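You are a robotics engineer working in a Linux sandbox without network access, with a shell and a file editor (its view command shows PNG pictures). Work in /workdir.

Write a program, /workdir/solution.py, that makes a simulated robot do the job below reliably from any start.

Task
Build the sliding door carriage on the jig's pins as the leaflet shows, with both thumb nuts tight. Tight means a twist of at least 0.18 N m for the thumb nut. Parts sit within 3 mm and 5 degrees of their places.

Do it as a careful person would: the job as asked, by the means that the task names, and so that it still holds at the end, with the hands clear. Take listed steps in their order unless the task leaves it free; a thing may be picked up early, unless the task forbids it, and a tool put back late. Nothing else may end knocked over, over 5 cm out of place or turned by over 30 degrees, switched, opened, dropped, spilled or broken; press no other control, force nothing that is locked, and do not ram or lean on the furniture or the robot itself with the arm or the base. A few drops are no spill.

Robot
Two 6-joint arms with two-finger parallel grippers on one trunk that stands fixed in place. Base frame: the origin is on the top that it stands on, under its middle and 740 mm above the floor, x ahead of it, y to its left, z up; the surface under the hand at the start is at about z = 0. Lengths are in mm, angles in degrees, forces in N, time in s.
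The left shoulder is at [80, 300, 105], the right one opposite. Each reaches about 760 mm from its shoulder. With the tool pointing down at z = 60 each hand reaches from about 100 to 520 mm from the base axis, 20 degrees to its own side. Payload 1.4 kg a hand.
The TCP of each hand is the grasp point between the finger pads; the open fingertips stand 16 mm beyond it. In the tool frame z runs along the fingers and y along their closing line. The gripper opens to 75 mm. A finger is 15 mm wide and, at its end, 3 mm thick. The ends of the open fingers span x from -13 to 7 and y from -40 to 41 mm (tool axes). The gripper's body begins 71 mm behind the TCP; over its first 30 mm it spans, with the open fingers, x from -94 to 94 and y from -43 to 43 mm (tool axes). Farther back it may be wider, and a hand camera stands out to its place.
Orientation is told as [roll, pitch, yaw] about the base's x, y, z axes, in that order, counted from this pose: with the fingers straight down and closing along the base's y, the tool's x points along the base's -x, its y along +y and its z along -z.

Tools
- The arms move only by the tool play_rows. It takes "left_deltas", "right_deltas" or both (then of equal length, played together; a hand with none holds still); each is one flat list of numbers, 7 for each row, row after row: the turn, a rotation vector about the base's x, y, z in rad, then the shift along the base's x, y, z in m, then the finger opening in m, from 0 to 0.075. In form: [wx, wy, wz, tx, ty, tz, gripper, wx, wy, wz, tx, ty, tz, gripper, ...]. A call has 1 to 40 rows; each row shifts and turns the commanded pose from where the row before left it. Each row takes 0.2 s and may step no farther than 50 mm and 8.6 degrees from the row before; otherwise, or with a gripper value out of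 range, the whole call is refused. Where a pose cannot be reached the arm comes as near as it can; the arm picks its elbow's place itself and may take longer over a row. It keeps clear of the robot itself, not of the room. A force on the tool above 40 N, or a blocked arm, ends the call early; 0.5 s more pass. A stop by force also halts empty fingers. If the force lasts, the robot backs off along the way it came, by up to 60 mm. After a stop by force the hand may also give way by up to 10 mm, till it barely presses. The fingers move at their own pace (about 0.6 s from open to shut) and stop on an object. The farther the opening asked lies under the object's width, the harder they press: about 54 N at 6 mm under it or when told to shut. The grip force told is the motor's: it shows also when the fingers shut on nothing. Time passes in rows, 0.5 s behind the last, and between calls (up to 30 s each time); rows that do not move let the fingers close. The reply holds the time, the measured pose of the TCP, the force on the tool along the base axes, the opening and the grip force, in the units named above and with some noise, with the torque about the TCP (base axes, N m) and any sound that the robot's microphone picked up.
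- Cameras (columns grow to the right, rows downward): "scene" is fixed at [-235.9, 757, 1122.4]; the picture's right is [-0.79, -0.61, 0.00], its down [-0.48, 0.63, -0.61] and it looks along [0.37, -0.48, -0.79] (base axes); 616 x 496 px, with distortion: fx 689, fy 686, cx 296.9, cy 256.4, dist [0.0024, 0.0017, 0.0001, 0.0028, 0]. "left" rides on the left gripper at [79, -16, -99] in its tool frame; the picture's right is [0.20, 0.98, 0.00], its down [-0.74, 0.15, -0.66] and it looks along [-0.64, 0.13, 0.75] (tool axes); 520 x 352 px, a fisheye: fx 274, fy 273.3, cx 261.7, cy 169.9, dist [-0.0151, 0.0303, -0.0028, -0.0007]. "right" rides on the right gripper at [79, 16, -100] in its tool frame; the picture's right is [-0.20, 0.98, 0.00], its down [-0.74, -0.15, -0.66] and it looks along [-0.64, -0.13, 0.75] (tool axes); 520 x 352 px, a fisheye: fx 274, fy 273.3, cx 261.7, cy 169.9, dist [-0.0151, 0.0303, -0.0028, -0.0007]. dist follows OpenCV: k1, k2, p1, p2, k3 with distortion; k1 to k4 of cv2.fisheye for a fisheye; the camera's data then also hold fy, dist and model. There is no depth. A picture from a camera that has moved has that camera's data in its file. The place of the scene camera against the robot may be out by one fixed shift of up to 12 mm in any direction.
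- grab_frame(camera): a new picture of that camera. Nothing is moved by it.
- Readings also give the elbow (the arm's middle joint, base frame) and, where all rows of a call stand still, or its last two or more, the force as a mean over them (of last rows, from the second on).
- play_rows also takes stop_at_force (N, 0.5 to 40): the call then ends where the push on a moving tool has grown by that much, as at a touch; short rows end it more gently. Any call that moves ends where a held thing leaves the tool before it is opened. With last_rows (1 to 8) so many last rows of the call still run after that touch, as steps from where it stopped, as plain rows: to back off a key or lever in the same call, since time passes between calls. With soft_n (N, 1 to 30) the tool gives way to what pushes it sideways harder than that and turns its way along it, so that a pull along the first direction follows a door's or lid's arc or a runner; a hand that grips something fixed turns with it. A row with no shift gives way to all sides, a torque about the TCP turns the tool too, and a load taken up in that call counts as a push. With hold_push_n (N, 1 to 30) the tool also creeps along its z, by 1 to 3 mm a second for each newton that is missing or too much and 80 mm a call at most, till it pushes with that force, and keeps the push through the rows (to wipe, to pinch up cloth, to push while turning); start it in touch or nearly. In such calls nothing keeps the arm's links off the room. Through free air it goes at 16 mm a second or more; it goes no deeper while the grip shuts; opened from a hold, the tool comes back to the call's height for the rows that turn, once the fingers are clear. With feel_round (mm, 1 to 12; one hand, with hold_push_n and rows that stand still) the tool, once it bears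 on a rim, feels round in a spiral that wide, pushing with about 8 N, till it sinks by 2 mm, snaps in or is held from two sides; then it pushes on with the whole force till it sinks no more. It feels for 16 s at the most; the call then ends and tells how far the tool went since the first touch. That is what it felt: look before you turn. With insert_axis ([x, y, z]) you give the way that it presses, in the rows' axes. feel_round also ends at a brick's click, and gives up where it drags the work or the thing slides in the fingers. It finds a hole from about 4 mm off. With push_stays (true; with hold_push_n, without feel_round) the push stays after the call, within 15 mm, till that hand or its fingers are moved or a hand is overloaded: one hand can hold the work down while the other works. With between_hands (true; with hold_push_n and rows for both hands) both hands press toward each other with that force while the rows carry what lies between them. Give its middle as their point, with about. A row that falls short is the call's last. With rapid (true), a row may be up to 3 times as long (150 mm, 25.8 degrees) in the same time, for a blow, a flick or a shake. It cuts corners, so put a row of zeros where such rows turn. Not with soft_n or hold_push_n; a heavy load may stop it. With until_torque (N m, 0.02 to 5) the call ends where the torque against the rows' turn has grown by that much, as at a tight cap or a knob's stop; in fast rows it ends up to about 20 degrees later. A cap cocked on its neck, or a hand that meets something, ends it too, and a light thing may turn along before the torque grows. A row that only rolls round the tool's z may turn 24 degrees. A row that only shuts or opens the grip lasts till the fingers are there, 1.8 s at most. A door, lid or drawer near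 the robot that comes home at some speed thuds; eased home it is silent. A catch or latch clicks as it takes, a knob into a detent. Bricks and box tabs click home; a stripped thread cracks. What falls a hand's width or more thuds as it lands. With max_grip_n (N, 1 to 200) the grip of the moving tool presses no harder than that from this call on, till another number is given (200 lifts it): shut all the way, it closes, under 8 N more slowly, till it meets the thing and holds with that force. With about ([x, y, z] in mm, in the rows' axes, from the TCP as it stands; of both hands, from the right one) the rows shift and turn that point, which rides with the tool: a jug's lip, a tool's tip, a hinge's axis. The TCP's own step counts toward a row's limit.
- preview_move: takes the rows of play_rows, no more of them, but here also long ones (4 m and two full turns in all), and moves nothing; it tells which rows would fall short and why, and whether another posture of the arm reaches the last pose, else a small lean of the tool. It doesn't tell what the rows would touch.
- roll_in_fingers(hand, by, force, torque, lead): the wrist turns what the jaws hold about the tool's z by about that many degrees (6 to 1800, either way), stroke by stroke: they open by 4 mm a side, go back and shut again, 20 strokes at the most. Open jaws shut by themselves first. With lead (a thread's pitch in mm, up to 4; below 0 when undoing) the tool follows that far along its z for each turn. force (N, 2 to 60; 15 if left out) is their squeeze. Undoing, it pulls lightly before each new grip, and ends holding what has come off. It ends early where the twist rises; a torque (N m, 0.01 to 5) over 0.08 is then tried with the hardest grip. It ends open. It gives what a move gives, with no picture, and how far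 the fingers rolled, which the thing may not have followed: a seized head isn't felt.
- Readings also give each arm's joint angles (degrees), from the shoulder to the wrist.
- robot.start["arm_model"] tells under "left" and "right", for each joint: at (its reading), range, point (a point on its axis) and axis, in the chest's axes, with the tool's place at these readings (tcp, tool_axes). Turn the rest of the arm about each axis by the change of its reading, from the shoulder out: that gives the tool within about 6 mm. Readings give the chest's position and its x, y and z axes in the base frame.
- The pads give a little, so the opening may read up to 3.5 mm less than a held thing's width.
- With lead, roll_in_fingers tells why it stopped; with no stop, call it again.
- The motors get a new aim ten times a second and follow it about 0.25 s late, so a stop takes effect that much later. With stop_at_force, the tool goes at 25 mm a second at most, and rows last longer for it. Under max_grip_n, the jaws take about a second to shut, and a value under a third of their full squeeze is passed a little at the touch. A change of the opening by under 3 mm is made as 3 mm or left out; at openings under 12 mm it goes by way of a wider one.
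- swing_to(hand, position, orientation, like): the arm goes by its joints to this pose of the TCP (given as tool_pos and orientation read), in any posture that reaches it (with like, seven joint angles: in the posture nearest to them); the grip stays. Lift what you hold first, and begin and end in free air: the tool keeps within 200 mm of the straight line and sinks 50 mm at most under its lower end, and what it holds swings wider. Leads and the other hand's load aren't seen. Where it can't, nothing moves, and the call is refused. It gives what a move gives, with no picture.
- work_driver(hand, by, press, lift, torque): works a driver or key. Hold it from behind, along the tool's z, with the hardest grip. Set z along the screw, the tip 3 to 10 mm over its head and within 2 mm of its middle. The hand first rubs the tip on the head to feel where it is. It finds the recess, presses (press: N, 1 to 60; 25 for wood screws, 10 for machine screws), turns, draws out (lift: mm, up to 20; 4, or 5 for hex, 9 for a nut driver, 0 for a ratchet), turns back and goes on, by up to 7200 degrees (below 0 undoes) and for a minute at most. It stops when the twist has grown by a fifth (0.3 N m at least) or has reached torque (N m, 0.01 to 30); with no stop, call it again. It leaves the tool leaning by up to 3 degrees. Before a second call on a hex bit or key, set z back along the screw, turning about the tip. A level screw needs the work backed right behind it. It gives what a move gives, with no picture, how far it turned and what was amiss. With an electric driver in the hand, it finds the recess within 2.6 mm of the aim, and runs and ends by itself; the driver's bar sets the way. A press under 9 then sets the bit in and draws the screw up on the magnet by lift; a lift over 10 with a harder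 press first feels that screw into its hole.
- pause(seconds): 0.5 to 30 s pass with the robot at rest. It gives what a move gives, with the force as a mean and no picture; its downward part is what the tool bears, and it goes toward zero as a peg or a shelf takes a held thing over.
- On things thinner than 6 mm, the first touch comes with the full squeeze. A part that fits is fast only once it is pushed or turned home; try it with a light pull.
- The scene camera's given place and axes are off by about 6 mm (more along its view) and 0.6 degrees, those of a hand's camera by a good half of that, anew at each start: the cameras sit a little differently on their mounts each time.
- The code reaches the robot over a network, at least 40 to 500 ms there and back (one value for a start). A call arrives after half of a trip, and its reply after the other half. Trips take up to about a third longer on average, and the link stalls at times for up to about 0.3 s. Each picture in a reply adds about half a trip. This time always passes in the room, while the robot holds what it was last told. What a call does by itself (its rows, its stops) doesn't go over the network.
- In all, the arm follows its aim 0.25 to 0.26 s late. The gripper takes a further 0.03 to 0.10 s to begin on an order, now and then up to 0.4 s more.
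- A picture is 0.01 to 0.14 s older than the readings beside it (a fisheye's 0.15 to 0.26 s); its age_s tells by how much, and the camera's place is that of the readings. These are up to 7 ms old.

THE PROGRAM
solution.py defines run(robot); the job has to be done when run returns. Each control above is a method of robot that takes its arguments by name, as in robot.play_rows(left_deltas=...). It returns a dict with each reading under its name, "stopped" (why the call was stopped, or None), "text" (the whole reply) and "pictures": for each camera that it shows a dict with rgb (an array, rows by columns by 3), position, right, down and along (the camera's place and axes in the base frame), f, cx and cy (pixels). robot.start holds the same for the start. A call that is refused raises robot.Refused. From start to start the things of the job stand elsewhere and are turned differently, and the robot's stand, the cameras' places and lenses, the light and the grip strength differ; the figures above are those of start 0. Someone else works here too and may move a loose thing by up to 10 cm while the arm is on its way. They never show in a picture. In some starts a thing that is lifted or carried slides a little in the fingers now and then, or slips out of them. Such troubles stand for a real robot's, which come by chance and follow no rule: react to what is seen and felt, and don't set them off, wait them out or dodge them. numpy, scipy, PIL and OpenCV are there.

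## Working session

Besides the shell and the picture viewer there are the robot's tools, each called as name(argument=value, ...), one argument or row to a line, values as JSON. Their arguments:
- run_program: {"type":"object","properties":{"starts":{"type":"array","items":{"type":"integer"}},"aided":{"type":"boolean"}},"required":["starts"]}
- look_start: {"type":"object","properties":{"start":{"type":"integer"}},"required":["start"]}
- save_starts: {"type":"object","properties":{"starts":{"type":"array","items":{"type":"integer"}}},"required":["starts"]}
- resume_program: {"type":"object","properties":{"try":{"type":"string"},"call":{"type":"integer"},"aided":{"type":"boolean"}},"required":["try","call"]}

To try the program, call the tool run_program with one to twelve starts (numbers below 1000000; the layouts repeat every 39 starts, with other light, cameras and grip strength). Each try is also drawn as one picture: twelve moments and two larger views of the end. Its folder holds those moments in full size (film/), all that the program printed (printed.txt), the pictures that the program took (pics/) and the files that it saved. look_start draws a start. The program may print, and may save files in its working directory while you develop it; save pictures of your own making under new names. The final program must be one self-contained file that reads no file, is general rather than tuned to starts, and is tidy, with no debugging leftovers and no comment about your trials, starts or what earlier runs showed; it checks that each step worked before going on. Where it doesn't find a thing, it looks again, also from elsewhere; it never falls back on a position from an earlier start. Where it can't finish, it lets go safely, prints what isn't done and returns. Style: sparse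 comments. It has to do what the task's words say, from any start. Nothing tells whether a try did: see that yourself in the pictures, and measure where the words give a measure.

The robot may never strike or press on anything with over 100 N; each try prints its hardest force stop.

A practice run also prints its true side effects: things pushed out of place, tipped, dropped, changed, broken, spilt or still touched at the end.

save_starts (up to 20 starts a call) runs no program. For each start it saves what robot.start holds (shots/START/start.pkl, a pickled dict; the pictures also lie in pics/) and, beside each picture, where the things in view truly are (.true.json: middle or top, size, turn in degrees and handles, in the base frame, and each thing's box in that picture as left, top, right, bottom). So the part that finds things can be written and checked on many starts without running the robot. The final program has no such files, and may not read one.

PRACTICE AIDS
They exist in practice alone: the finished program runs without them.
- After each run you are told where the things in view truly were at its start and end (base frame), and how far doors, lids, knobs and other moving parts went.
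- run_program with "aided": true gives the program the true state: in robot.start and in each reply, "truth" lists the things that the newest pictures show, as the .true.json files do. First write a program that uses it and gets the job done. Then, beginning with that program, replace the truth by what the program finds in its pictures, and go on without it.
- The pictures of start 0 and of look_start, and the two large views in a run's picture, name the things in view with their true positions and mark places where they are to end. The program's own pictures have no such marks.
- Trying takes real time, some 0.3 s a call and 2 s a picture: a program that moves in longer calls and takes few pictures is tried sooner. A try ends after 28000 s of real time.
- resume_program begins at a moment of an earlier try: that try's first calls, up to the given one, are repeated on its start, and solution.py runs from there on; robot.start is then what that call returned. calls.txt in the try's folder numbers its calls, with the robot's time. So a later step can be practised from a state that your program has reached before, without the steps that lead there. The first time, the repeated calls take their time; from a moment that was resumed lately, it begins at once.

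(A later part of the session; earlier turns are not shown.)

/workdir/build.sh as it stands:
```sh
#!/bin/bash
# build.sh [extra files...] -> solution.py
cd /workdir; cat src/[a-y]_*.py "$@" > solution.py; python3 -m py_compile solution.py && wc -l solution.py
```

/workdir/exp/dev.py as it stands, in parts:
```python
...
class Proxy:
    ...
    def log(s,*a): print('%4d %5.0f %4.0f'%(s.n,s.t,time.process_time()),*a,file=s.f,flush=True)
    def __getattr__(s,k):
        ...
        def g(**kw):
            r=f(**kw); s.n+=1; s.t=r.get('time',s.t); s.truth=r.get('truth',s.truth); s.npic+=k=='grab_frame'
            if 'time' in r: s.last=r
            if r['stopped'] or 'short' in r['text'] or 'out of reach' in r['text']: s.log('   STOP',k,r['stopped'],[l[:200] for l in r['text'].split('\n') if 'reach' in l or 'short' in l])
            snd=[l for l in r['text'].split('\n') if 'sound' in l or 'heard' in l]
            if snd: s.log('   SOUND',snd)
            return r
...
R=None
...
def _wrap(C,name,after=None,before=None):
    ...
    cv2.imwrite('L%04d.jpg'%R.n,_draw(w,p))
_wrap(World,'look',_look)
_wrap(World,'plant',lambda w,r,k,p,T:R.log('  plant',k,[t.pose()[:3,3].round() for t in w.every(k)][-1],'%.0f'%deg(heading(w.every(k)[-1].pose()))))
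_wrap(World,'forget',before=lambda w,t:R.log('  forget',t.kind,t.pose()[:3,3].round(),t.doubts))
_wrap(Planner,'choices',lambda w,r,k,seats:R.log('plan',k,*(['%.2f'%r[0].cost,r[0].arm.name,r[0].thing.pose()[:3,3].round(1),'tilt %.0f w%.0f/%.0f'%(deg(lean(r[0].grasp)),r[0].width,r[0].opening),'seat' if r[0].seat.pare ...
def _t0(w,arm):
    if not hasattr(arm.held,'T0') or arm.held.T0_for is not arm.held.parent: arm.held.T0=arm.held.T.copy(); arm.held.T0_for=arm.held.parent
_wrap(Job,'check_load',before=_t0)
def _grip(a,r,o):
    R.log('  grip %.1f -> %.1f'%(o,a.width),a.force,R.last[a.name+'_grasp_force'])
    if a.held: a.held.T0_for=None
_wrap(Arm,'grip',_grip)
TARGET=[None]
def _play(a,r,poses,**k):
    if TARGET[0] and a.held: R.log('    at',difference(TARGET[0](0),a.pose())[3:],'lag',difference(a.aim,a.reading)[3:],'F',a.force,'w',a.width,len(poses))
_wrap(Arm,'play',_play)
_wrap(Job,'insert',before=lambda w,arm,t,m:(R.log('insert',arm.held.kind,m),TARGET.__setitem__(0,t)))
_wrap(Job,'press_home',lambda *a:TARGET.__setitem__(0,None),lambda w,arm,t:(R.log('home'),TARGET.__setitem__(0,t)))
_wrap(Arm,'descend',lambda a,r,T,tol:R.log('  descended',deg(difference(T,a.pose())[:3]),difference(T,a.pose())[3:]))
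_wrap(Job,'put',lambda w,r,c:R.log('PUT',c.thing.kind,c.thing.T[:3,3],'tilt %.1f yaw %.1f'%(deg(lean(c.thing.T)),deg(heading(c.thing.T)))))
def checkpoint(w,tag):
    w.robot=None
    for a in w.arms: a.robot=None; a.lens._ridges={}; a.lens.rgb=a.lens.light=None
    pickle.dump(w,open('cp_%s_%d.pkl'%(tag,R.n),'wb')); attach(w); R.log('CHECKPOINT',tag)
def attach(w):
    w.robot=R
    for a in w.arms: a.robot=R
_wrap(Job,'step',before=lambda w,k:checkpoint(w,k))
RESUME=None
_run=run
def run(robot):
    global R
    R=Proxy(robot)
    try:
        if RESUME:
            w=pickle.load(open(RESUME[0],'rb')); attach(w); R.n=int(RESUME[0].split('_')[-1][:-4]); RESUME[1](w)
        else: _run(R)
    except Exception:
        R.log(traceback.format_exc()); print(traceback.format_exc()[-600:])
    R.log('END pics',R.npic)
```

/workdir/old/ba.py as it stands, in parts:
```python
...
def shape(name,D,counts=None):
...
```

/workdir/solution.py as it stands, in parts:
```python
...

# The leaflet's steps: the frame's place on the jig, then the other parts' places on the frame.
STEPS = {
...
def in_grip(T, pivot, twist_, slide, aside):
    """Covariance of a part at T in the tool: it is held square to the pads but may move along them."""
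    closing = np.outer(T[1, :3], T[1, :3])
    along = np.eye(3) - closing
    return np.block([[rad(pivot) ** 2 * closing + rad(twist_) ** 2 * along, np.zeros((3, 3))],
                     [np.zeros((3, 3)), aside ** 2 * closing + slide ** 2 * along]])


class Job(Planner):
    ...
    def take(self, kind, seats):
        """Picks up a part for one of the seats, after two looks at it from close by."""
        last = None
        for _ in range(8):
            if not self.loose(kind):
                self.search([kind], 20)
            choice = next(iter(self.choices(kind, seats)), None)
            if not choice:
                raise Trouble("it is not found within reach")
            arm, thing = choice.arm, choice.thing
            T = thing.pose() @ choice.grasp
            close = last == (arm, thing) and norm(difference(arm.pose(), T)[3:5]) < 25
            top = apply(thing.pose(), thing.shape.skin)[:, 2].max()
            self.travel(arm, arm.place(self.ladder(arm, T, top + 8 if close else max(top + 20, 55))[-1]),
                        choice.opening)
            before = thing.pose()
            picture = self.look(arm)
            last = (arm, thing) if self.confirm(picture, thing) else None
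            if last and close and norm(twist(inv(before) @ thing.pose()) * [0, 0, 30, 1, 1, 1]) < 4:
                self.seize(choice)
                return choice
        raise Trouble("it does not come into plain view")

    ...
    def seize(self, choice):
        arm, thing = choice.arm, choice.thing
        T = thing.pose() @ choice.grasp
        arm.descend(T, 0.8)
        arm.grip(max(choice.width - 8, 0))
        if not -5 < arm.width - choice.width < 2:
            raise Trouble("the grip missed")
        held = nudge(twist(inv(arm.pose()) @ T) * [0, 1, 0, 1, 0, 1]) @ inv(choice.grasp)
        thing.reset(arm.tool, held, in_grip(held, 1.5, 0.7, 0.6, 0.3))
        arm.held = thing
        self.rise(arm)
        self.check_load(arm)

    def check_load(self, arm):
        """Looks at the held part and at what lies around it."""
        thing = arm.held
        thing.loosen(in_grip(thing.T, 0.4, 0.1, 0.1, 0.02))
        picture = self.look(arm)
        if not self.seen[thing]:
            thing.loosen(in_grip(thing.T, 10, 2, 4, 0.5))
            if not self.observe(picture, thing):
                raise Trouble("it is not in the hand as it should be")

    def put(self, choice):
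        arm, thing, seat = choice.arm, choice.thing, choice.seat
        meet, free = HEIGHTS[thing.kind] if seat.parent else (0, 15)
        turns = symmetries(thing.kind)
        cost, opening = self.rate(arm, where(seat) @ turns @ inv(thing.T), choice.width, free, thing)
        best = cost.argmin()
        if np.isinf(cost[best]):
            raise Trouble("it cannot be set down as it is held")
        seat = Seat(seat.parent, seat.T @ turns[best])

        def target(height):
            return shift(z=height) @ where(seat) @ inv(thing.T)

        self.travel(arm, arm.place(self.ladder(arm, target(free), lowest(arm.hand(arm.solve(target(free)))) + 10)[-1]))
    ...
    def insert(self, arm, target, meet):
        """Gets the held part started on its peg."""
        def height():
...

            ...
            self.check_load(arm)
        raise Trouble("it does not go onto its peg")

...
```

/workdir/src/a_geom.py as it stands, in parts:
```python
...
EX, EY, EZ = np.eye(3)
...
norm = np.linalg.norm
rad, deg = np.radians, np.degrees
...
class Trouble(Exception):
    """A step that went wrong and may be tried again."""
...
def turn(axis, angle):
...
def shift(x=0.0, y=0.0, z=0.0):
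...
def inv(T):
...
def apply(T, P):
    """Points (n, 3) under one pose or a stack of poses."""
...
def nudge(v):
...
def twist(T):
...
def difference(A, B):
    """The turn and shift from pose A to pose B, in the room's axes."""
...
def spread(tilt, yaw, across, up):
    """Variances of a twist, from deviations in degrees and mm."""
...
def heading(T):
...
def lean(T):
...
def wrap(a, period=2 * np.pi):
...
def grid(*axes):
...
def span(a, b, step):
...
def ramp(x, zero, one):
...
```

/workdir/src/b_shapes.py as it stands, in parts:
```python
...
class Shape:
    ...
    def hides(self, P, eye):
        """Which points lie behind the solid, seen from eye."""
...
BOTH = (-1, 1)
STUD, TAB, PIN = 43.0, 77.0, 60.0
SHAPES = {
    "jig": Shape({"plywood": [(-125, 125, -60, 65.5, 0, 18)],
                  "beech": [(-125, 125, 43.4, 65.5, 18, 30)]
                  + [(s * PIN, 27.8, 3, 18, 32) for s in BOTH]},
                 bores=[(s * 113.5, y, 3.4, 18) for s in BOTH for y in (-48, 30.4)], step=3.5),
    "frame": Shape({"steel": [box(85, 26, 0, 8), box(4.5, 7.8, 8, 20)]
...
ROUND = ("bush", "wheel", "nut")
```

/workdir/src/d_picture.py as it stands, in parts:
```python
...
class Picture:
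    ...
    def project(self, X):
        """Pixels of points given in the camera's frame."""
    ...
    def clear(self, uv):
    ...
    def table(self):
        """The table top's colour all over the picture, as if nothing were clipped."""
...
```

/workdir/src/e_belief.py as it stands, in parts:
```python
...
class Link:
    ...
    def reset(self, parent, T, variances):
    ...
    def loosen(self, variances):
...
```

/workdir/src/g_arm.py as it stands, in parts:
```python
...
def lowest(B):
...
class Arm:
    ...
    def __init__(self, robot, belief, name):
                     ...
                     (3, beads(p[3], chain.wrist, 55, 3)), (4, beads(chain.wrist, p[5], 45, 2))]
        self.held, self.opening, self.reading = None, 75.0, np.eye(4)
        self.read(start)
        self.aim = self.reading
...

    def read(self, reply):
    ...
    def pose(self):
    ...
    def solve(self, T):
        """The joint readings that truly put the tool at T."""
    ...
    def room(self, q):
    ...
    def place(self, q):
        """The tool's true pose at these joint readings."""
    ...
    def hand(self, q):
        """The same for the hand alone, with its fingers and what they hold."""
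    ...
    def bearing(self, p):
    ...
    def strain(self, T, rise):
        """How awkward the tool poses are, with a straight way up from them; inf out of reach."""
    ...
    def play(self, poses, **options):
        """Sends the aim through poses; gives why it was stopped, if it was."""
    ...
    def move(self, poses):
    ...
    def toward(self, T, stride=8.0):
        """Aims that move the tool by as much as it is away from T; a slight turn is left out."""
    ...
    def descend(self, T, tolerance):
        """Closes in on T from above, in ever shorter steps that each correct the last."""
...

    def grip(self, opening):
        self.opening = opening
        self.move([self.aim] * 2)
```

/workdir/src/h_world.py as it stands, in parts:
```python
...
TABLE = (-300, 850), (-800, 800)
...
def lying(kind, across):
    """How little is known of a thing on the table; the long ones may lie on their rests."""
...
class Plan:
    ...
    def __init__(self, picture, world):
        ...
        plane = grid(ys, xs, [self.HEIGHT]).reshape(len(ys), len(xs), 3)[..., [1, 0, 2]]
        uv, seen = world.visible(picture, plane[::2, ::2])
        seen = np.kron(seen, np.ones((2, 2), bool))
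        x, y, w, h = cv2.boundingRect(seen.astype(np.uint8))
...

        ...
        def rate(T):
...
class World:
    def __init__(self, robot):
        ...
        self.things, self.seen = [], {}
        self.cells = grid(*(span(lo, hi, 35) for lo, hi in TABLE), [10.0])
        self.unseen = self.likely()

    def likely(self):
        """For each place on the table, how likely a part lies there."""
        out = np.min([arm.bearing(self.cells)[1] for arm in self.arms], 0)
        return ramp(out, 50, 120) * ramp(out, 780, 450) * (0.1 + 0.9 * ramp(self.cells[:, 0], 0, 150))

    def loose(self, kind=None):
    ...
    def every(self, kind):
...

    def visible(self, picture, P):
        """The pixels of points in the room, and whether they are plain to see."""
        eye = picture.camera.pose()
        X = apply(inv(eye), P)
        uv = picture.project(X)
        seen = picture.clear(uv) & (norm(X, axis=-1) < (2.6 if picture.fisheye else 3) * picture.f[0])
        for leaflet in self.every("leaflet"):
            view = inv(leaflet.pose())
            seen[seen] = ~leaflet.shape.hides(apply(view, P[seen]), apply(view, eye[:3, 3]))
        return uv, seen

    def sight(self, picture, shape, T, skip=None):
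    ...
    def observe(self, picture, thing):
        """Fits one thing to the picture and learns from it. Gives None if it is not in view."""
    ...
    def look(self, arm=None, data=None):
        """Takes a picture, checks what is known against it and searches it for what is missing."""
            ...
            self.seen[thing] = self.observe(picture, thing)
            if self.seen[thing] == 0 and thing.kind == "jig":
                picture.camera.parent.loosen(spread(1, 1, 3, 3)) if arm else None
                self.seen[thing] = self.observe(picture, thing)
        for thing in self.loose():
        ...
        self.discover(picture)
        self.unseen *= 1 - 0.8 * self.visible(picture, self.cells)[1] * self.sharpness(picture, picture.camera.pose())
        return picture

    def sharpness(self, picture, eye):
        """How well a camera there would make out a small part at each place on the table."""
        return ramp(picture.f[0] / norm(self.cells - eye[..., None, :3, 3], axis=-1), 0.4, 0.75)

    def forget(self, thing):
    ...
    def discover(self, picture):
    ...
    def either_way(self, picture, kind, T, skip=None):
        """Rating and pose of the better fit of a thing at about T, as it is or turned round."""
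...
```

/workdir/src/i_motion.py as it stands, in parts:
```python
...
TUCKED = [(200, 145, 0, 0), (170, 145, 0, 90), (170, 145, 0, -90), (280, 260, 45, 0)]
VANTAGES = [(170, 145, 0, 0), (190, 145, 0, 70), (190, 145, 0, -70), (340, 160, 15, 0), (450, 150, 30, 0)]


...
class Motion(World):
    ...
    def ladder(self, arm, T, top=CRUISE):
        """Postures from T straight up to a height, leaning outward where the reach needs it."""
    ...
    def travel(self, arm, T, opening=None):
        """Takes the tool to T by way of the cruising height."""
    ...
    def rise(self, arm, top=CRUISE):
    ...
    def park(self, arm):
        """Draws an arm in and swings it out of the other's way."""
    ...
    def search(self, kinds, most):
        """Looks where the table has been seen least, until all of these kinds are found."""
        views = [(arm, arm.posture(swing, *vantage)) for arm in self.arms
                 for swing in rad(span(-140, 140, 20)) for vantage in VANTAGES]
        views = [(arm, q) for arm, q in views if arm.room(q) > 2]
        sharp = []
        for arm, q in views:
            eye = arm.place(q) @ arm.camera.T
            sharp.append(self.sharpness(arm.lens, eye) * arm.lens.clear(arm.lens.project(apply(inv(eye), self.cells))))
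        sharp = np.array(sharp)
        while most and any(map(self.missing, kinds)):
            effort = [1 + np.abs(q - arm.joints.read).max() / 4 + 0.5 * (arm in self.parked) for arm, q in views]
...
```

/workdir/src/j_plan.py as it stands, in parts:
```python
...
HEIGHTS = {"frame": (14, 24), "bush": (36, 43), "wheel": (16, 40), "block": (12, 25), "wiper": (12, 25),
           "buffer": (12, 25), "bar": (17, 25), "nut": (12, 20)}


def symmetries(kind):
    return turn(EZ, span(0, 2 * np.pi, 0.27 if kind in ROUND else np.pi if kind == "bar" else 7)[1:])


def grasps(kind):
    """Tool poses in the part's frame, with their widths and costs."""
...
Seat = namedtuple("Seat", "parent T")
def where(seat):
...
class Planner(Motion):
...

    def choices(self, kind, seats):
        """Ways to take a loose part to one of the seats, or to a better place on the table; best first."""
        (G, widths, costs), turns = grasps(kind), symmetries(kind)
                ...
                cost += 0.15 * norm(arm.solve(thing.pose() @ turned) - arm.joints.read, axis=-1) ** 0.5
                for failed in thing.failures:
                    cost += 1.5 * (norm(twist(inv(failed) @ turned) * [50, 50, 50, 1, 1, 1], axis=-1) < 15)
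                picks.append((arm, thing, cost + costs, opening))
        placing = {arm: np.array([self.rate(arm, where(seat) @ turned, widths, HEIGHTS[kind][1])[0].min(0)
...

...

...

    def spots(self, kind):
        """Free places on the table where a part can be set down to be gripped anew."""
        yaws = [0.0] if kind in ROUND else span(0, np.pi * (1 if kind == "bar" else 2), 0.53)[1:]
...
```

View /workdir/v/m.png

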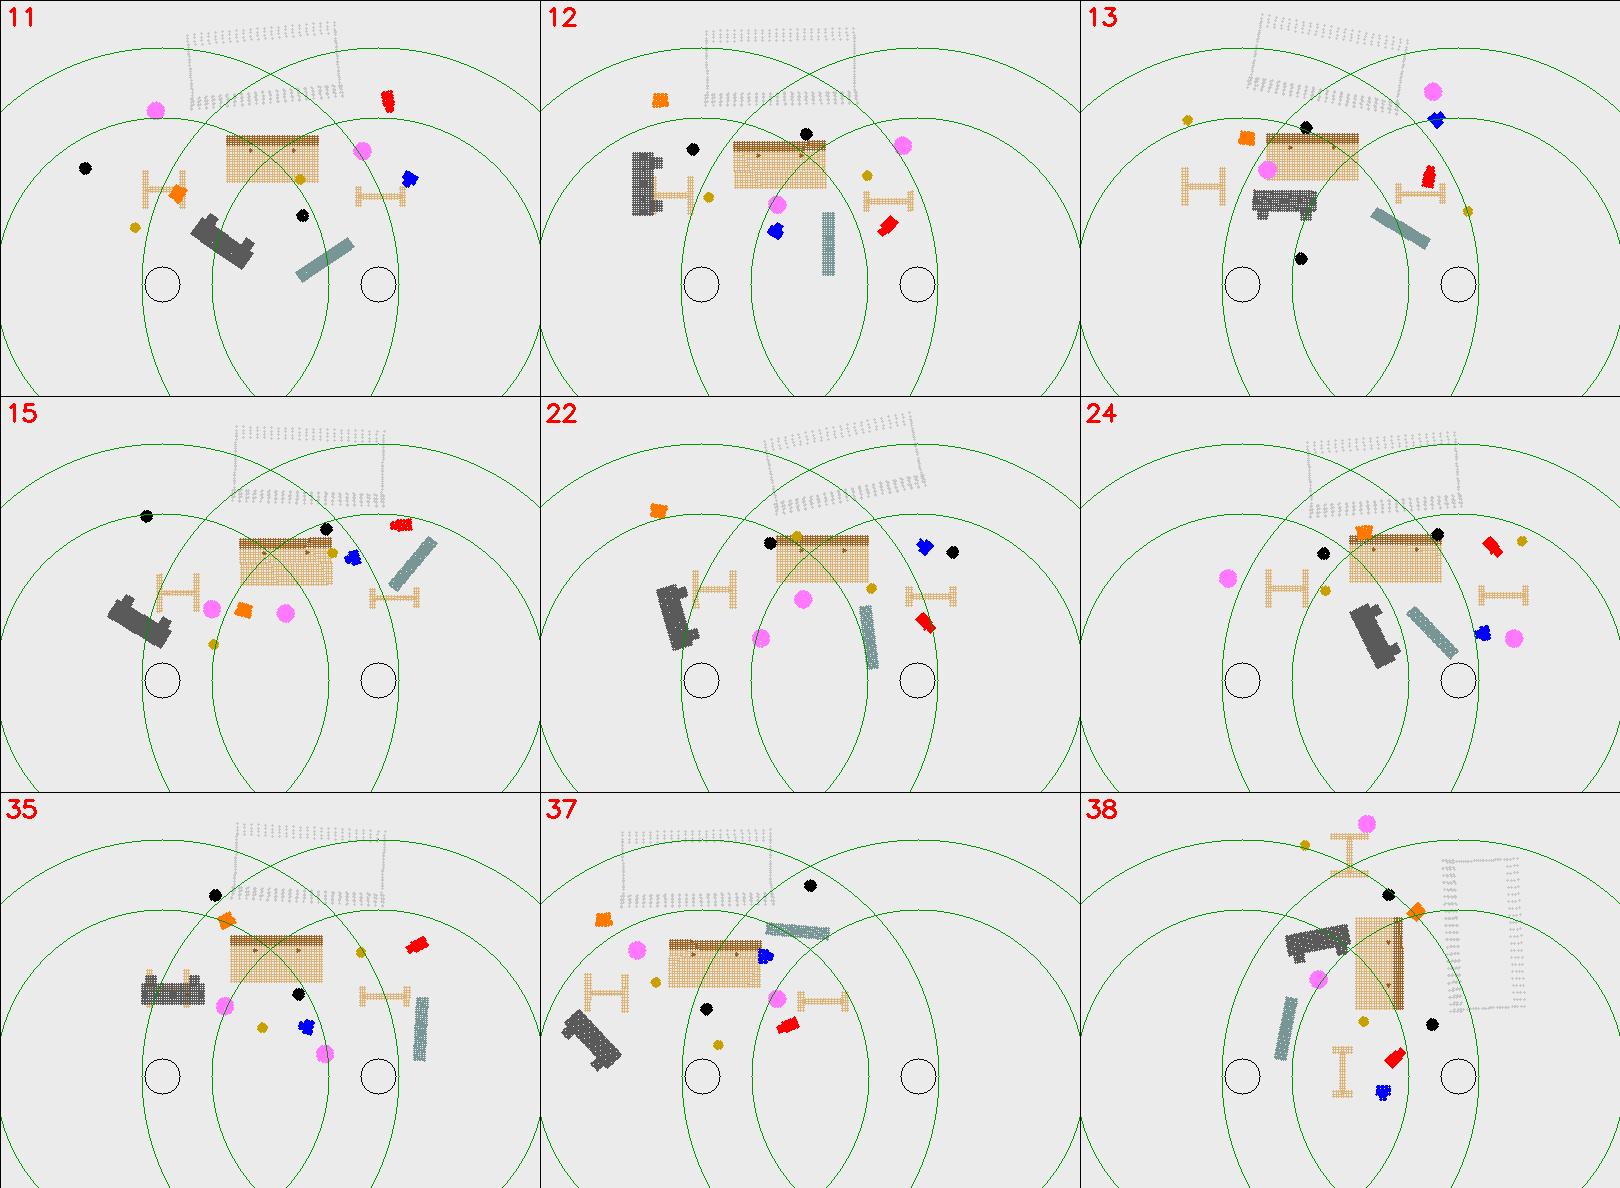

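```bash
cd /workdir; python3 - <<'E'
import re
def sub(f,a,b,n=1):
    s=open(f).read(); assert a in s,(f,a); open(f,'w').write(s.replace(a,b,n))
h='src/h_world.py'
sub(h,'''        self.cells = grid(*(span(lo, hi, 35) for lo, hi in TABLE), [10.0])
        self.unseen = self.likely()

    def likely(self):
        """For each place on the table, how likely a part lies there."""
        out = np.min([arm.bearing(self.cells)[1] for arm in self.arms], 0)
        return ramp(out, 50, 120) * ramp(out, 780, 450) * (0.1 + 0.9 * ramp(self.cells[:, 0], 0, 150))
''','''        cells = grid(*(span(lo, hi, 22) for lo, hi in TABLE), [7.0])
        out = np.min([arm.bearing(cells)[1] for arm in self.arms], 0)
        likely = ramp(out, 50, 120) * ramp(out, 800, 450) * (0.05 + 0.95 * ramp(cells[:, 0], 0, 150))
        self.cells, self.unseen = cells[likely > 0], likely[likely > 0]
''')
sub(h,'''        uv, seen = world.visible(picture, plane[::2, ::2])
''','''        seen = world.visible(picture, picture.camera.pose(), plane[::2, ::2], ["leaflet"])
''')
sub(h,'''    def visible(self, picture, P):
        """The pixels of points in the room, and whether they are plain to see."""
        eye = picture.camera.pose()
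        X = apply(inv(eye), P)
        uv = picture.project(X)
        seen = picture.clear(uv) & (norm(X, axis=-1) < (2.6 if picture.fisheye else 3) * picture.f[0])
        for leaflet in self.every("leaflet"):
            view = inv(leaflet.pose())
            seen[seen] = ~leaflet.shape.hides(apply(view, P[seen]), apply(view, eye[:3, 3]))
        return uv, seen
''','''    def visible(self, picture, eye, P, screens):
        """Which points a camera at eye sees past the things of some kinds."""
        X = apply(inv(eye), P)
        seen = picture.clear(picture.project(X)) & (norm(X, axis=-1) < (2.6 if picture.fisheye else 3) * picture.f[0])
        for thing in self.things:
            if thing.kind in screens:
                view = inv(thing.pose())
                seen[seen] = ~thing.shape.hides(apply(view, P[seen]), apply(view, eye[:3, 3]))
        return seen

    def coverage(self, picture, eye):
        """How well a camera at eye makes out a small part at each place on the table."""
        sharpness = ramp(picture.f[0] / norm(self.cells - eye[:3, 3], axis=1), 0.4, 0.9)
        return sharpness * self.visible(picture, eye, self.cells, ["leaflet", "jig"])
''')
sub(h,'''        self.unseen *= 1 - 0.8 * self.visible(picture, self.cells)[1] * self.sharpness(picture, picture.camera.pose())
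        return picture

    def sharpness(self, picture, eye):
        """How well a camera there would make out a small part at each place on the table."""
        return ramp(picture.f[0] / norm(self.cells - eye[..., None, :3, 3], axis=-1), 0.4, 0.75)
''','''        self.unseen *= 1 - 0.85 * self.coverage(picture, picture.camera.pose())
        return picture
''')
sub(h,'''            if self.seen[thing] == 0 and thing.kind == "jig":
                picture.camera.parent.loosen(spread(1, 1, 3, 3)) if arm else None
''','''            if arm and self.seen[thing] == 0 and thing.kind == "jig":
                arm.tool.loosen(spread(1, 1, 3, 3))
''')
m='src/i_motion.py'
sub(m,'''VANTAGES = [(170, 145, 0, 0), (190, 145, 0, 70), (190, 145, 0, -70), (340, 160, 15, 0), (450, 150, 30, 0)]
''','''VANTAGES = [(170, 145, 0, 0), (340, 160, 15, 0), (450, 150, 30, 0), (430, 100, 8, 0), (560, 105, 35, 0)] + [
    (out, up, tilt, side * yaw) for side in BOTH
    for out, up, tilt, yaw in ((190, 145, 0, 70), (330, 125, 0, 95), (420, 100, 3, 95), (500, 110, 22, 80))]
''')
sub(m,'''        sharp = []
        for arm, q in views:
            eye = arm.place(q) @ arm.camera.T
            sharp.append(self.sharpness(arm.lens, eye) * arm.lens.clear(arm.lens.project(apply(inv(eye), self.cells))))
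        sharp = np.array(sharp)
''','''        sharp = np.array([self.coverage(arm.lens, arm.place(q) @ arm.camera.T) for arm, q in views])
''')
sub(m,'''        """Looks where the table has been seen least, until all of these kinds are found."""
''','''        """Looks where the table has been seen least, until all of these kinds are found."""
        if not any(map(self.missing, kinds)):
            return True
''')
p='src/j_plan.py'
sub(p,'''                for failed in thing.failures:
''','''                cost += 0.6 * self.screened(arm, thing.pose() @ turned, thing)
                for failed in thing.failures:
''')
sub(p,'''    def choices(self, kind, seats):
''','''    def screened(self, arm, T, thing):
        """From which tool poses the jig hides a thing from the hand's camera."""
        jig = self.every("jig")[0]
        eyes = (inv(jig.pose()) @ T @ arm.camera.T)[..., :3, 3]
        P = np.broadcast_to(apply(inv(jig.pose()) @ thing.pose(), thing.shape.centre), eyes.shape)
        return jig.shape.hides(P.reshape(-1, 3), eyes.reshape(-1, 3)).reshape(T.shape[:-2])

    def choices(self, kind, seats):
''')
sub(p,'"nut": (12, 20)}','"nut": (6, 14)}')
sub(p,'''    def spots(self, kind):
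''','''    def strokes(self, nut):
        """The arm and the tool poses, clockwise in the nut's frame, of the longest stroke that turns it."""
        G, widths, costs = grasps("nut")
        T = turn(EZ, -span(0, 4 * np.pi, 0.12))[:, None] @ shift(z=5) @ G
        options = []
        for arm in self.arms:
            free = np.all([np.isfinite(self.rate(arm, shift(z=z) @ nut.pose() @ T, widths, 15, nut)[0])
                           for z in (0, THREAD_END - nut.T[2, 3])], 0)
            for g, column in enumerate(free.T):
                ends = np.flatnonzero(np.diff(np.r_[False, column, False])).reshape(-1, 2)
                options += [((b - a) / (1 + 0.3 * costs[g]) * (1.2 - 0.2 * (arm in self.parked)), arm, T[a + 1:b - 1, g])
                            for a, b in ends if b - a > 6]
        if not options:
            raise Trouble("no arm can turn it")
        return max(options, key=lambda o: o[0])[1:]

    def spots(self, kind):
''')
sub(p,'''

def symmetries(kind):''','''
THREAD_START, THREAD_END = 38.0, 32.0


def symmetries(kind):''')
E
cat > src/k_job.py <<'E'
# ---------------------------------------------------------------- the job

# The leaflet's steps: the frame's place on the jig, then the other parts' places on the frame.
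STEPS = {
    "frame": [(0, -11.2, 18)],
    "bush": [(s * STUD, 0, 8) for s in BOTH],
    "wheel": [(s * STUD, 0, 10.5) for s in BOTH],
    "block": [(0, 0, 8)],
    "wiper": [(-TAB, 0, 8)],
    "buffer": [(TAB, 0, 8)],
    "bar": [(0, 0, 27)],
    "nut": [(s * STUD, 0, THREAD_START) for s in BOTH],
}
TIGHT = 0.3


def in_grip(T, pivot, skew, slide, aside):
    """Covariance of a part at T in the tool: it is held square to the pads but may move along them."""
    closing = np.outer(T[1, :3], T[1, :3])
    along = np.eye(3) - closing
    return np.block([[rad(pivot) ** 2 * closing + rad(skew) ** 2 * along, np.zeros((3, 3))],
                     [np.zeros((3, 3)), aside ** 2 * closing + slide ** 2 * along]])


class Job(Planner):
    def __init__(self, robot):
        super().__init__(robot)
        self.undone = [f"fitting the {kind}" for kind in STEPS] + ["tightening the nuts"]

    def build(self):
        self.persist(self.survey)
        for kind in STEPS:
            self.step(kind)
            self.undone.pop(0)
        first, second = self.every("nut")
        for nut in (second, first, second):
            self.persist(self.tighten, nut)
        self.undone.pop(0)

    def withdraw(self):
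        for arm in self.arms:
            with suppress(Trouble, self.robot.Refused):
                self.park(arm)

    def persist(self, action, *arguments):
        """Tries an action until it goes through, with the hands freed after each mishap."""
        for _ in range(8):
            try:
                return action(*arguments)
            except (Trouble, self.robot.Refused) as trouble:
                print(f"Mishap while {self.undone[0]}: {trouble}")
            for arm in self.arms:
                with suppress(Trouble, self.robot.Refused):
                    self.free(arm)
        raise Trouble("too many mishaps")

    def open_seats(self, kind):
        parent = self.every("jig" if kind == "frame" else "frame")[0]
        return [Seat(parent, shift(*p)) for p in STEPS[kind]
                if not any(t.parent is parent and norm(t.T[:3, 3] - p) < 20 for t in self.every(kind))]

    def step(self, kind):
        for _ in range(8):
            if not self.open_seats(kind):
                return
            self.persist(self.fit, kind)
        raise Trouble(f"the {kind} does not get to its place")

    def fit(self, kind):
        if seats := self.open_seats(kind):
            choice = self.take(kind, seats)
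            self.put(choice.arm, choice.seat)

    # ------------------------------------------------------------ picking up

    def take(self, kind, seats):
        """Picks up a part for one of the seats, after two looks at it from close by."""
        last = None
        for _ in range(8):
            if not self.loose(kind):
                self.search([kind], 20)
            choice = next(iter(self.choices(kind, seats)), None)
            if not choice:
                for thing in self.loose(kind):
                    self.forget(thing)
                raise Trouble("it is not found within reach")
            arm, thing = choice.arm, choice.thing
            before = thing.pose()
            T = before @ choice.grasp
            close = last == (arm, thing) and norm(difference(arm.pose(), T)[3:5]) < 25
            top = apply(before, thing.shape.skin)[:, 2].max()
            try:
                self.travel(arm, arm.place(self.ladder(arm, T, top + 8 if close else max(top + 20, 55))[-1]),
                            choice.opening)
                picture = self.look(arm)
                if thing in self.things and self.seen[thing] is None and not close:
                    thing.failures.append((arm, choice.grasp))
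                    continue
                last = (arm, thing) if self.confirm(picture, thing) else None
                if last and close and norm(twist(inv(before) @ thing.pose()) * [0, 0, 30, 1, 1, 1]) < 4:
                    self.seize(choice)
                    return choice
            except Trouble:
                thing.failures.append((arm, choice.grasp))
                raise
        self.forget(thing)
        raise Trouble("it does not come into plain view")

    def confirm(self, picture, thing):
        """Whether the picture agrees that the part lies where and as it is thought to."""
        if thing not in self.things:
            return False
        T = inv(picture.camera.pose()) @ thing.pose()
        if self.seen[thing] is None or self.seen[thing] and (
                thing.kind in ROUND or (inv(T) @ self.either_way(picture, thing.kind, T, thing)[1])[0, 0] > 0):
            return True
        self.forget(thing)
        self.discover(picture)
        return False

    def seize(self, choice):
        arm, thing = choice.arm, choice.thing
        T = thing.pose() @ choice.grasp
        arm.descend(T, 0.8)
        arm.grip(max(choice.width - 8, 0))
        if not -4 < arm.width - choice.width < 2:
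            thing.loosen(lying(thing.kind, 4))
            raise Trouble("the grip missed")
        held = nudge(twist(inv(arm.pose()) @ T) * [0, 1, 0, 1, 0, 1]) @ inv(choice.grasp)
        thing.reset(arm.tool, held, in_grip(held, 1.5, 0.7, 0.6, 0.3))
        arm.held, arm.held_width = thing, arm.width
        self.rise(arm)
        self.check_load(arm)

    def check_load(self, arm):
        """Looks at the held part and at what lies around it."""
        thing = arm.held
        if not arm.holds():
            raise Trouble("it has slipped out")
        thing.loosen(in_grip(thing.T, 0.4, 0.1, 0.1, 0.02))
        picture = self.look(arm)
        if not self.seen[thing]:
            thing.loosen(in_grip(thing.T, 10, 2, 4, 0.5))
            if not self.observe(picture, thing):
                raise Trouble("it is not in the hand as it should be")

    # ------------------------------------------------------------ setting down

    def put(self, arm, seat):
        thing = arm.held
        meet, free = HEIGHTS[thing.kind] if seat.parent else (0, 15)
        turns = symmetries(thing.kind)
        cost, opening = self.rate(arm, where(seat) @ turns @ inv(thing.T), arm.width + 1, free, thing)
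        best = cost.argmin()
        if np.isinf(cost[best]):
            raise Trouble("it cannot be set down as it is held")
        seat = Seat(seat.parent, seat.T @ turns[best])

        def target(height):
            return shift(z=height) @ where(seat) @ inv(thing.T)

        self.travel(arm, arm.place(self.ladder(arm, target(free), lowest(arm.hand(arm.solve(target(free)))) + 10)[-1]))
        self.check_load(arm)
        if seat.parent:
            arm.descend(target(meet + 6), 1.0)
            self.check_load(arm)
            self.insert(arm, target, meet)
        height = self.press_home(arm, target)
        arm.grip(opening[best])
        arm.held, thing.failures = None, []
        high = max(height - 2.5, 0)
        thing.reset(seat.parent, seat.T, spread(1 + high, 0 if thing.kind in ROUND else 2.5, 1.0, 0.7 + high)
                    if seat.parent else lying(thing.kind, 2))
        self.rise(arm, 70)
        if seat.parent:
            self.check_seat(arm, thing, seat, not high)

    def insert(self, arm, target, meet):
        """Gets the held part started on its peg."""
        def started():
            return difference(target(0), arm.pose())[5] < meet - 2.5

        for _ in range(4):
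            arm.descend(target(meet + 2), 0.35)
            arm.move(arm.toward(target(meet - 5), 3))
            for radius in (1.5, 2.5, 3.5):
                if not started():
                    arm.wiggle(radius)
            if started():
                return
            self.check_load(arm)
            arm.move(shift(z=[4, 8, 12]) @ arm.aim)
            self.check_load(arm)
        raise Trouble("it does not go onto its peg")

    def press_home(self, arm, target):
        """Lowers the held part until it bears on its seat; gives how high it seems to stand there."""
        def height():
            return difference(target(0), arm.pose())[5]

        for _ in range(15):
            before = height()
            step = np.clip(0.7 * before, 3, 12)
            arm.move(arm.toward(shift(z=-step) @ arm.pose(), 5))
            if before - height() < 0.25 * step and height() > 2:
                arm.wiggle(1.5)
            if before - height() < 0.25 * step or height() < -4:
                break
        reached = height()
        arm.move([shift(z=3) @ arm.aim])
        return reached

    def check_seat(self, arm, thing, seat, felt):
        """Looks whether a part sits as it should; if not, it counts as loose again."""
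        self.look(arm)
        for yaw in (0.7, -1.4):
            T = shift(*arm.pose()[:3, 3]) @ turn(EZ, yaw) @ pose(arm.pose()[:3, :3])
            if not self.seen[thing] and np.isfinite(arm.strain(T, 0)):
                self.travel(arm, T)
                self.look(arm)
        if self.seen[thing] or felt:
            if abs(thing.T[2, 3] - seat.T[2, 3]) < 2.5 and lean(thing.T) < rad(4):
                return
        thing.reset(None, thing.pose(), spread(4, 4, 3, 3))
        raise Trouble("it does not sit in its place")

    def free(self, arm):
        """Empties the hand, setting down what it holds, and lifts it clear."""
        if arm.holds():
            with suppress(Trouble, self.robot.Refused):
                self.rise(arm)
                spots = self.spots(arm.held.kind)
                T = spots[:, None] @ symmetries(arm.held.kind) @ inv(arm.held.T)
                cost = arm.strain(T, 30).min(1) + norm(spots[:, :2, 3] - arm.pose()[:2, 3], axis=1) / 300
                self.put(arm, Seat(None, spots[cost.argmin()]))
        if arm.holds():
            with suppress(Trouble):
                self.press_home(arm, lambda _: shift(z=-lowest(arm.hand(arm.joints.read))) @ arm.pose())
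        if arm.width - arm.opening > 2:
            arm.grip(min(arm.width + 10, 75))
        if arm.held:
            arm.held.reset(None, arm.held.pose(), np.zeros(6))
            self.forget(arm.held)
            arm.held = None
        self.rise(arm)

    # ------------------------------------------------------------ tightening

    def tighten(self, nut):
        """Screws a nut down stroke by stroke, until it stands on the bar and resists the twist."""
        arm, stroke = self.strokes(nut)

        def tool(T, lift):
            return shift(*nut.pose()[:3, 3] + lift * EZ) @ pose(nut.parent.pose()[:3, :3] @ turned) @ T

        def follow(poses, **options):
            aims = arm.chain.tool(arm.solve(poses))
            aims[:, :3, 3] += (arm.aim - arm.reading)[:3, 3] / 2
            return arm.play(np.concatenate([aims, aims[-1:]]), **options)

        turned = turn(EZ, heading(nut.T))[:3, :3]
        self.travel(arm, tool(stroke[0], 22), 37.0)
        self.look(arm)
        for _ in range(2500 // int(7 * len(stroke)) + 4):
            arm.descend(tool(stroke[0], 0), 0.8)
            arm.grip(20.0)
            if not -4 < arm.width - 28 < 2:
                raise Trouble("the grip missed the nut")
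            stopped = follow(tool(stroke, -3), until_torque=0.8 * TIGHT)
            firm = stopped and self.wring(arm)
            done = np.abs(wrap(heading(tool(stroke, 0)) - heading(arm.pose()))).argmin()
            arm.grip(37.0)
            nut.loosen(spread(0.1, 0, 0.1, 1))
            if firm:
                self.rise(arm, 75)
                self.look(arm)
                if nut.T[2, 3] > THREAD_END + 2.5:
                    raise Trouble("the nut is fast before it is down")
                return
            self.look(arm)
            if follow(tool(stroke[done::-1], 4)):
                raise Trouble("the hand is hindered beside the nut")
        raise Trouble("the nut does not get tight")

    @staticmethod
    def wring(arm):
        """Turns on in small steps while the joints allow it; gives whether the twist got tight."""
        for _ in range(10):
            aim = shift(*arm.aim[:3, 3]) @ turn(EZ, -rad(3.5)) @ pose(arm.aim[:3, :3])
            if arm.chain.room(arm.chain.solve(aim)) < 0.5:
                break
            arm.move([aim] * 3)
            if arm.torque[2] > TIGHT:
                return True
        return False


def run(robot):
    job = Job(robot)
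    try:
        job.build()
    except Trouble as trouble:
        print(f"Stopped ({trouble}). Not done: {', '.join(job.undone)}.")
    job.withdraw()


E
python3 - <<'E'
def sub(f,a,b,n=1):
    s=open(f).read(); assert a in s,(f,a); open(f,'w').write(s.replace(a,b,n))
g='/workdir/src/g_arm.py'
sub(g,'''        self.held, self.opening, self.reading = None, 75.0, np.eye(4)
''','''        self.held, self.held_width, self.opening, self.reading = None, 0.0, 75.0, np.eye(4)
''')
sub(g,'''    def grip(self, opening):
        self.opening = opening
        self.move([self.aim] * 2)
''','''    def wiggle(self, radius):
        angles = span(0, 2 * np.pi, 0.8)
        self.move([*shift(radius * np.cos(angles), radius * np.sin(angles)) @ self.aim, self.aim])

    def grip(self, opening):
        self.opening = opening
        self.move([self.aim] * 2)

    def holds(self):
        return self.held is not None and self.width > self.held_width - 3.5
''')
sub('/workdir/src/j_plan.py','''                for failed in thing.failures:
                    cost += 1.5 * (norm(twist(inv(failed) @ turned) * [50, 50, 50, 1, 1, 1], axis=-1) < 15)
''','''                for failed in [grasp for a, grasp in thing.failures if a is arm]:
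                    cost += 1.5 * ramp(norm(twist(inv(failed) @ turned) * [30, 30, 30, 1, 1, 1], axis=-1), 30, 0)
''')
d='/workdir/exp/dev.py'
sub(d,'''_wrap(World,'look',_look)
''','''_wrap(World,'look',_look)
import gzip
class _P(pickle.Pickler):
    def persistent_id(s,o):
        if isinstance(o,Shape): return [k for k,v in SHAPES.items() if v is o][0]
        if isinstance(o,Proxy): return 'R'
class _U(pickle.Unpickler):
    def persistent_load(s,k): return R if k=='R' else SHAPES[k]
def dump(o,f):
    with gzip.open(f,'wb',1) as g: _P(g).dump(o)
def _prep(w,data,arm=None):
    for a in w.arms: a.lens._ridges={}; a.lens.rgb=a.lens.light=None
    dump((w,arm,{k:v for k,v in data.items() if k!='rgb'}),'W%04d.gz'%R.n)
_wrap(World,'prepare',before=_prep)
''')
s=open(d).read()
a=s.index('def checkpoint'); b=s.index("_wrap(Job,'step'")
s=s[:a]+'''def checkpoint(w,tag):
    dump(w,'cp_%d.gz'%R.n); R.log('CHECKPOINT',tag)
_wrap(Job,'tighten',lambda w,r,n:R.log('TIGHT',n.T[:3,3]),lambda w,k:checkpoint(w,'tighten'))
_wrap(Planner,'strokes',lambda w,r,n:R.log('strokes',r[0].name,len(r[1])*7,'tilt %.0f'%deg(lean(r[1][0]))))
_wring=Job.wring
def _w(arm):
    r=_wring(arm); R.log('  wring',r,arm.torque,arm.force); return r
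Job.wring=staticmethod(_w)
_print=print
def print(*a,**k):
    if not k and R: R.log('PRINT',*a)
    _print(*a,**k)
'''+s[b:]
s=s.replace("w=pickle.load(open(RESUME[0],'rb')); attach(w); R.n=int(RESUME[0].split('_')[-1][:-4])","w=_U(gzip.open(RESUME[0])).load(); R.n=int(RESUME[0].split('_')[-1][:-3])")
s=s.replace("lambda w,r,c:R.log('PUT',c.thing.kind,c.thing.T[:3,3],'tilt %.1f yaw %.1f'%(deg(lean(c.thing.T)),deg(heading(c.thing.T)))))","lambda w,r,a,s:R.log('PUT',LAST[0].kind,LAST[0].T[:3,3],'tilt %.1f yaw %.1f'%(deg(lean(LAST[0].T)),deg(heading(LAST[0].T)))),lambda w,a,s:LAST.__setitem__(0,a.held))")
s=s.replace("TARGET=[None]","TARGET=[None]; LAST=[None]")
s=s.replace("_wrap(Job,'press_home',lambda *a:TARGET.__setitem__(0,None)","_wrap(Job,'free',before=lambda w,a:TARGET.__setitem__(0,None))\n_wrap(Job,'press_home',lambda w,r,*a:(TARGET.__setitem__(0,None),R.log('homed %.1f'%r))")
s=s.replace("if r['stopped'] or 'short' in r['text']","if r['stopped'] or 'short' in r['text']")
open(d,'w').write(s)
E
cat >> lib.py <<'E'
import gzip,json,os
from PIL import Image
class _U(pickle.Unpickler):
    def persistent_load(s,k): return None if k=='R' else SHAPES[k]
    def find_class(s,m,n): return globals()[n] if m=='sol' else super().find_class(m,n)
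def rundir(r): return glob.glob(f'/workdir/runs/{r}')[0]
def cp(r,n): return _U(gzip.open(f'{rundir(r)}/cp_{n}.gz')).load()
def load(r,n):
    d=rundir(r); w,arm,data=_U(gzip.open(f'{d}/W{n:04d}.gz')).load()
    c=[f for f in sorted(glob.glob(f'{d}/pics/*_{arm.name if arm else "scene"}.json')) if 'true' not in f and np.allclose(json.load(open(f))['position'],data['position'],atol=.06)]
    if not arm: c=[c[sum(_U(gzip.open(f)).load()[1] is None for f in sorted(glob.glob(f'{d}/W*.gz')) if f<f'{d}/W{n:04d}.gz')]]
    data['rgb']=np.array(Image.open(c[-1][:-4]+'png').convert('RGB'))
    return w,arm,data
E
./build.sh exp/dev.py
```

```text
1934 solution.py
```

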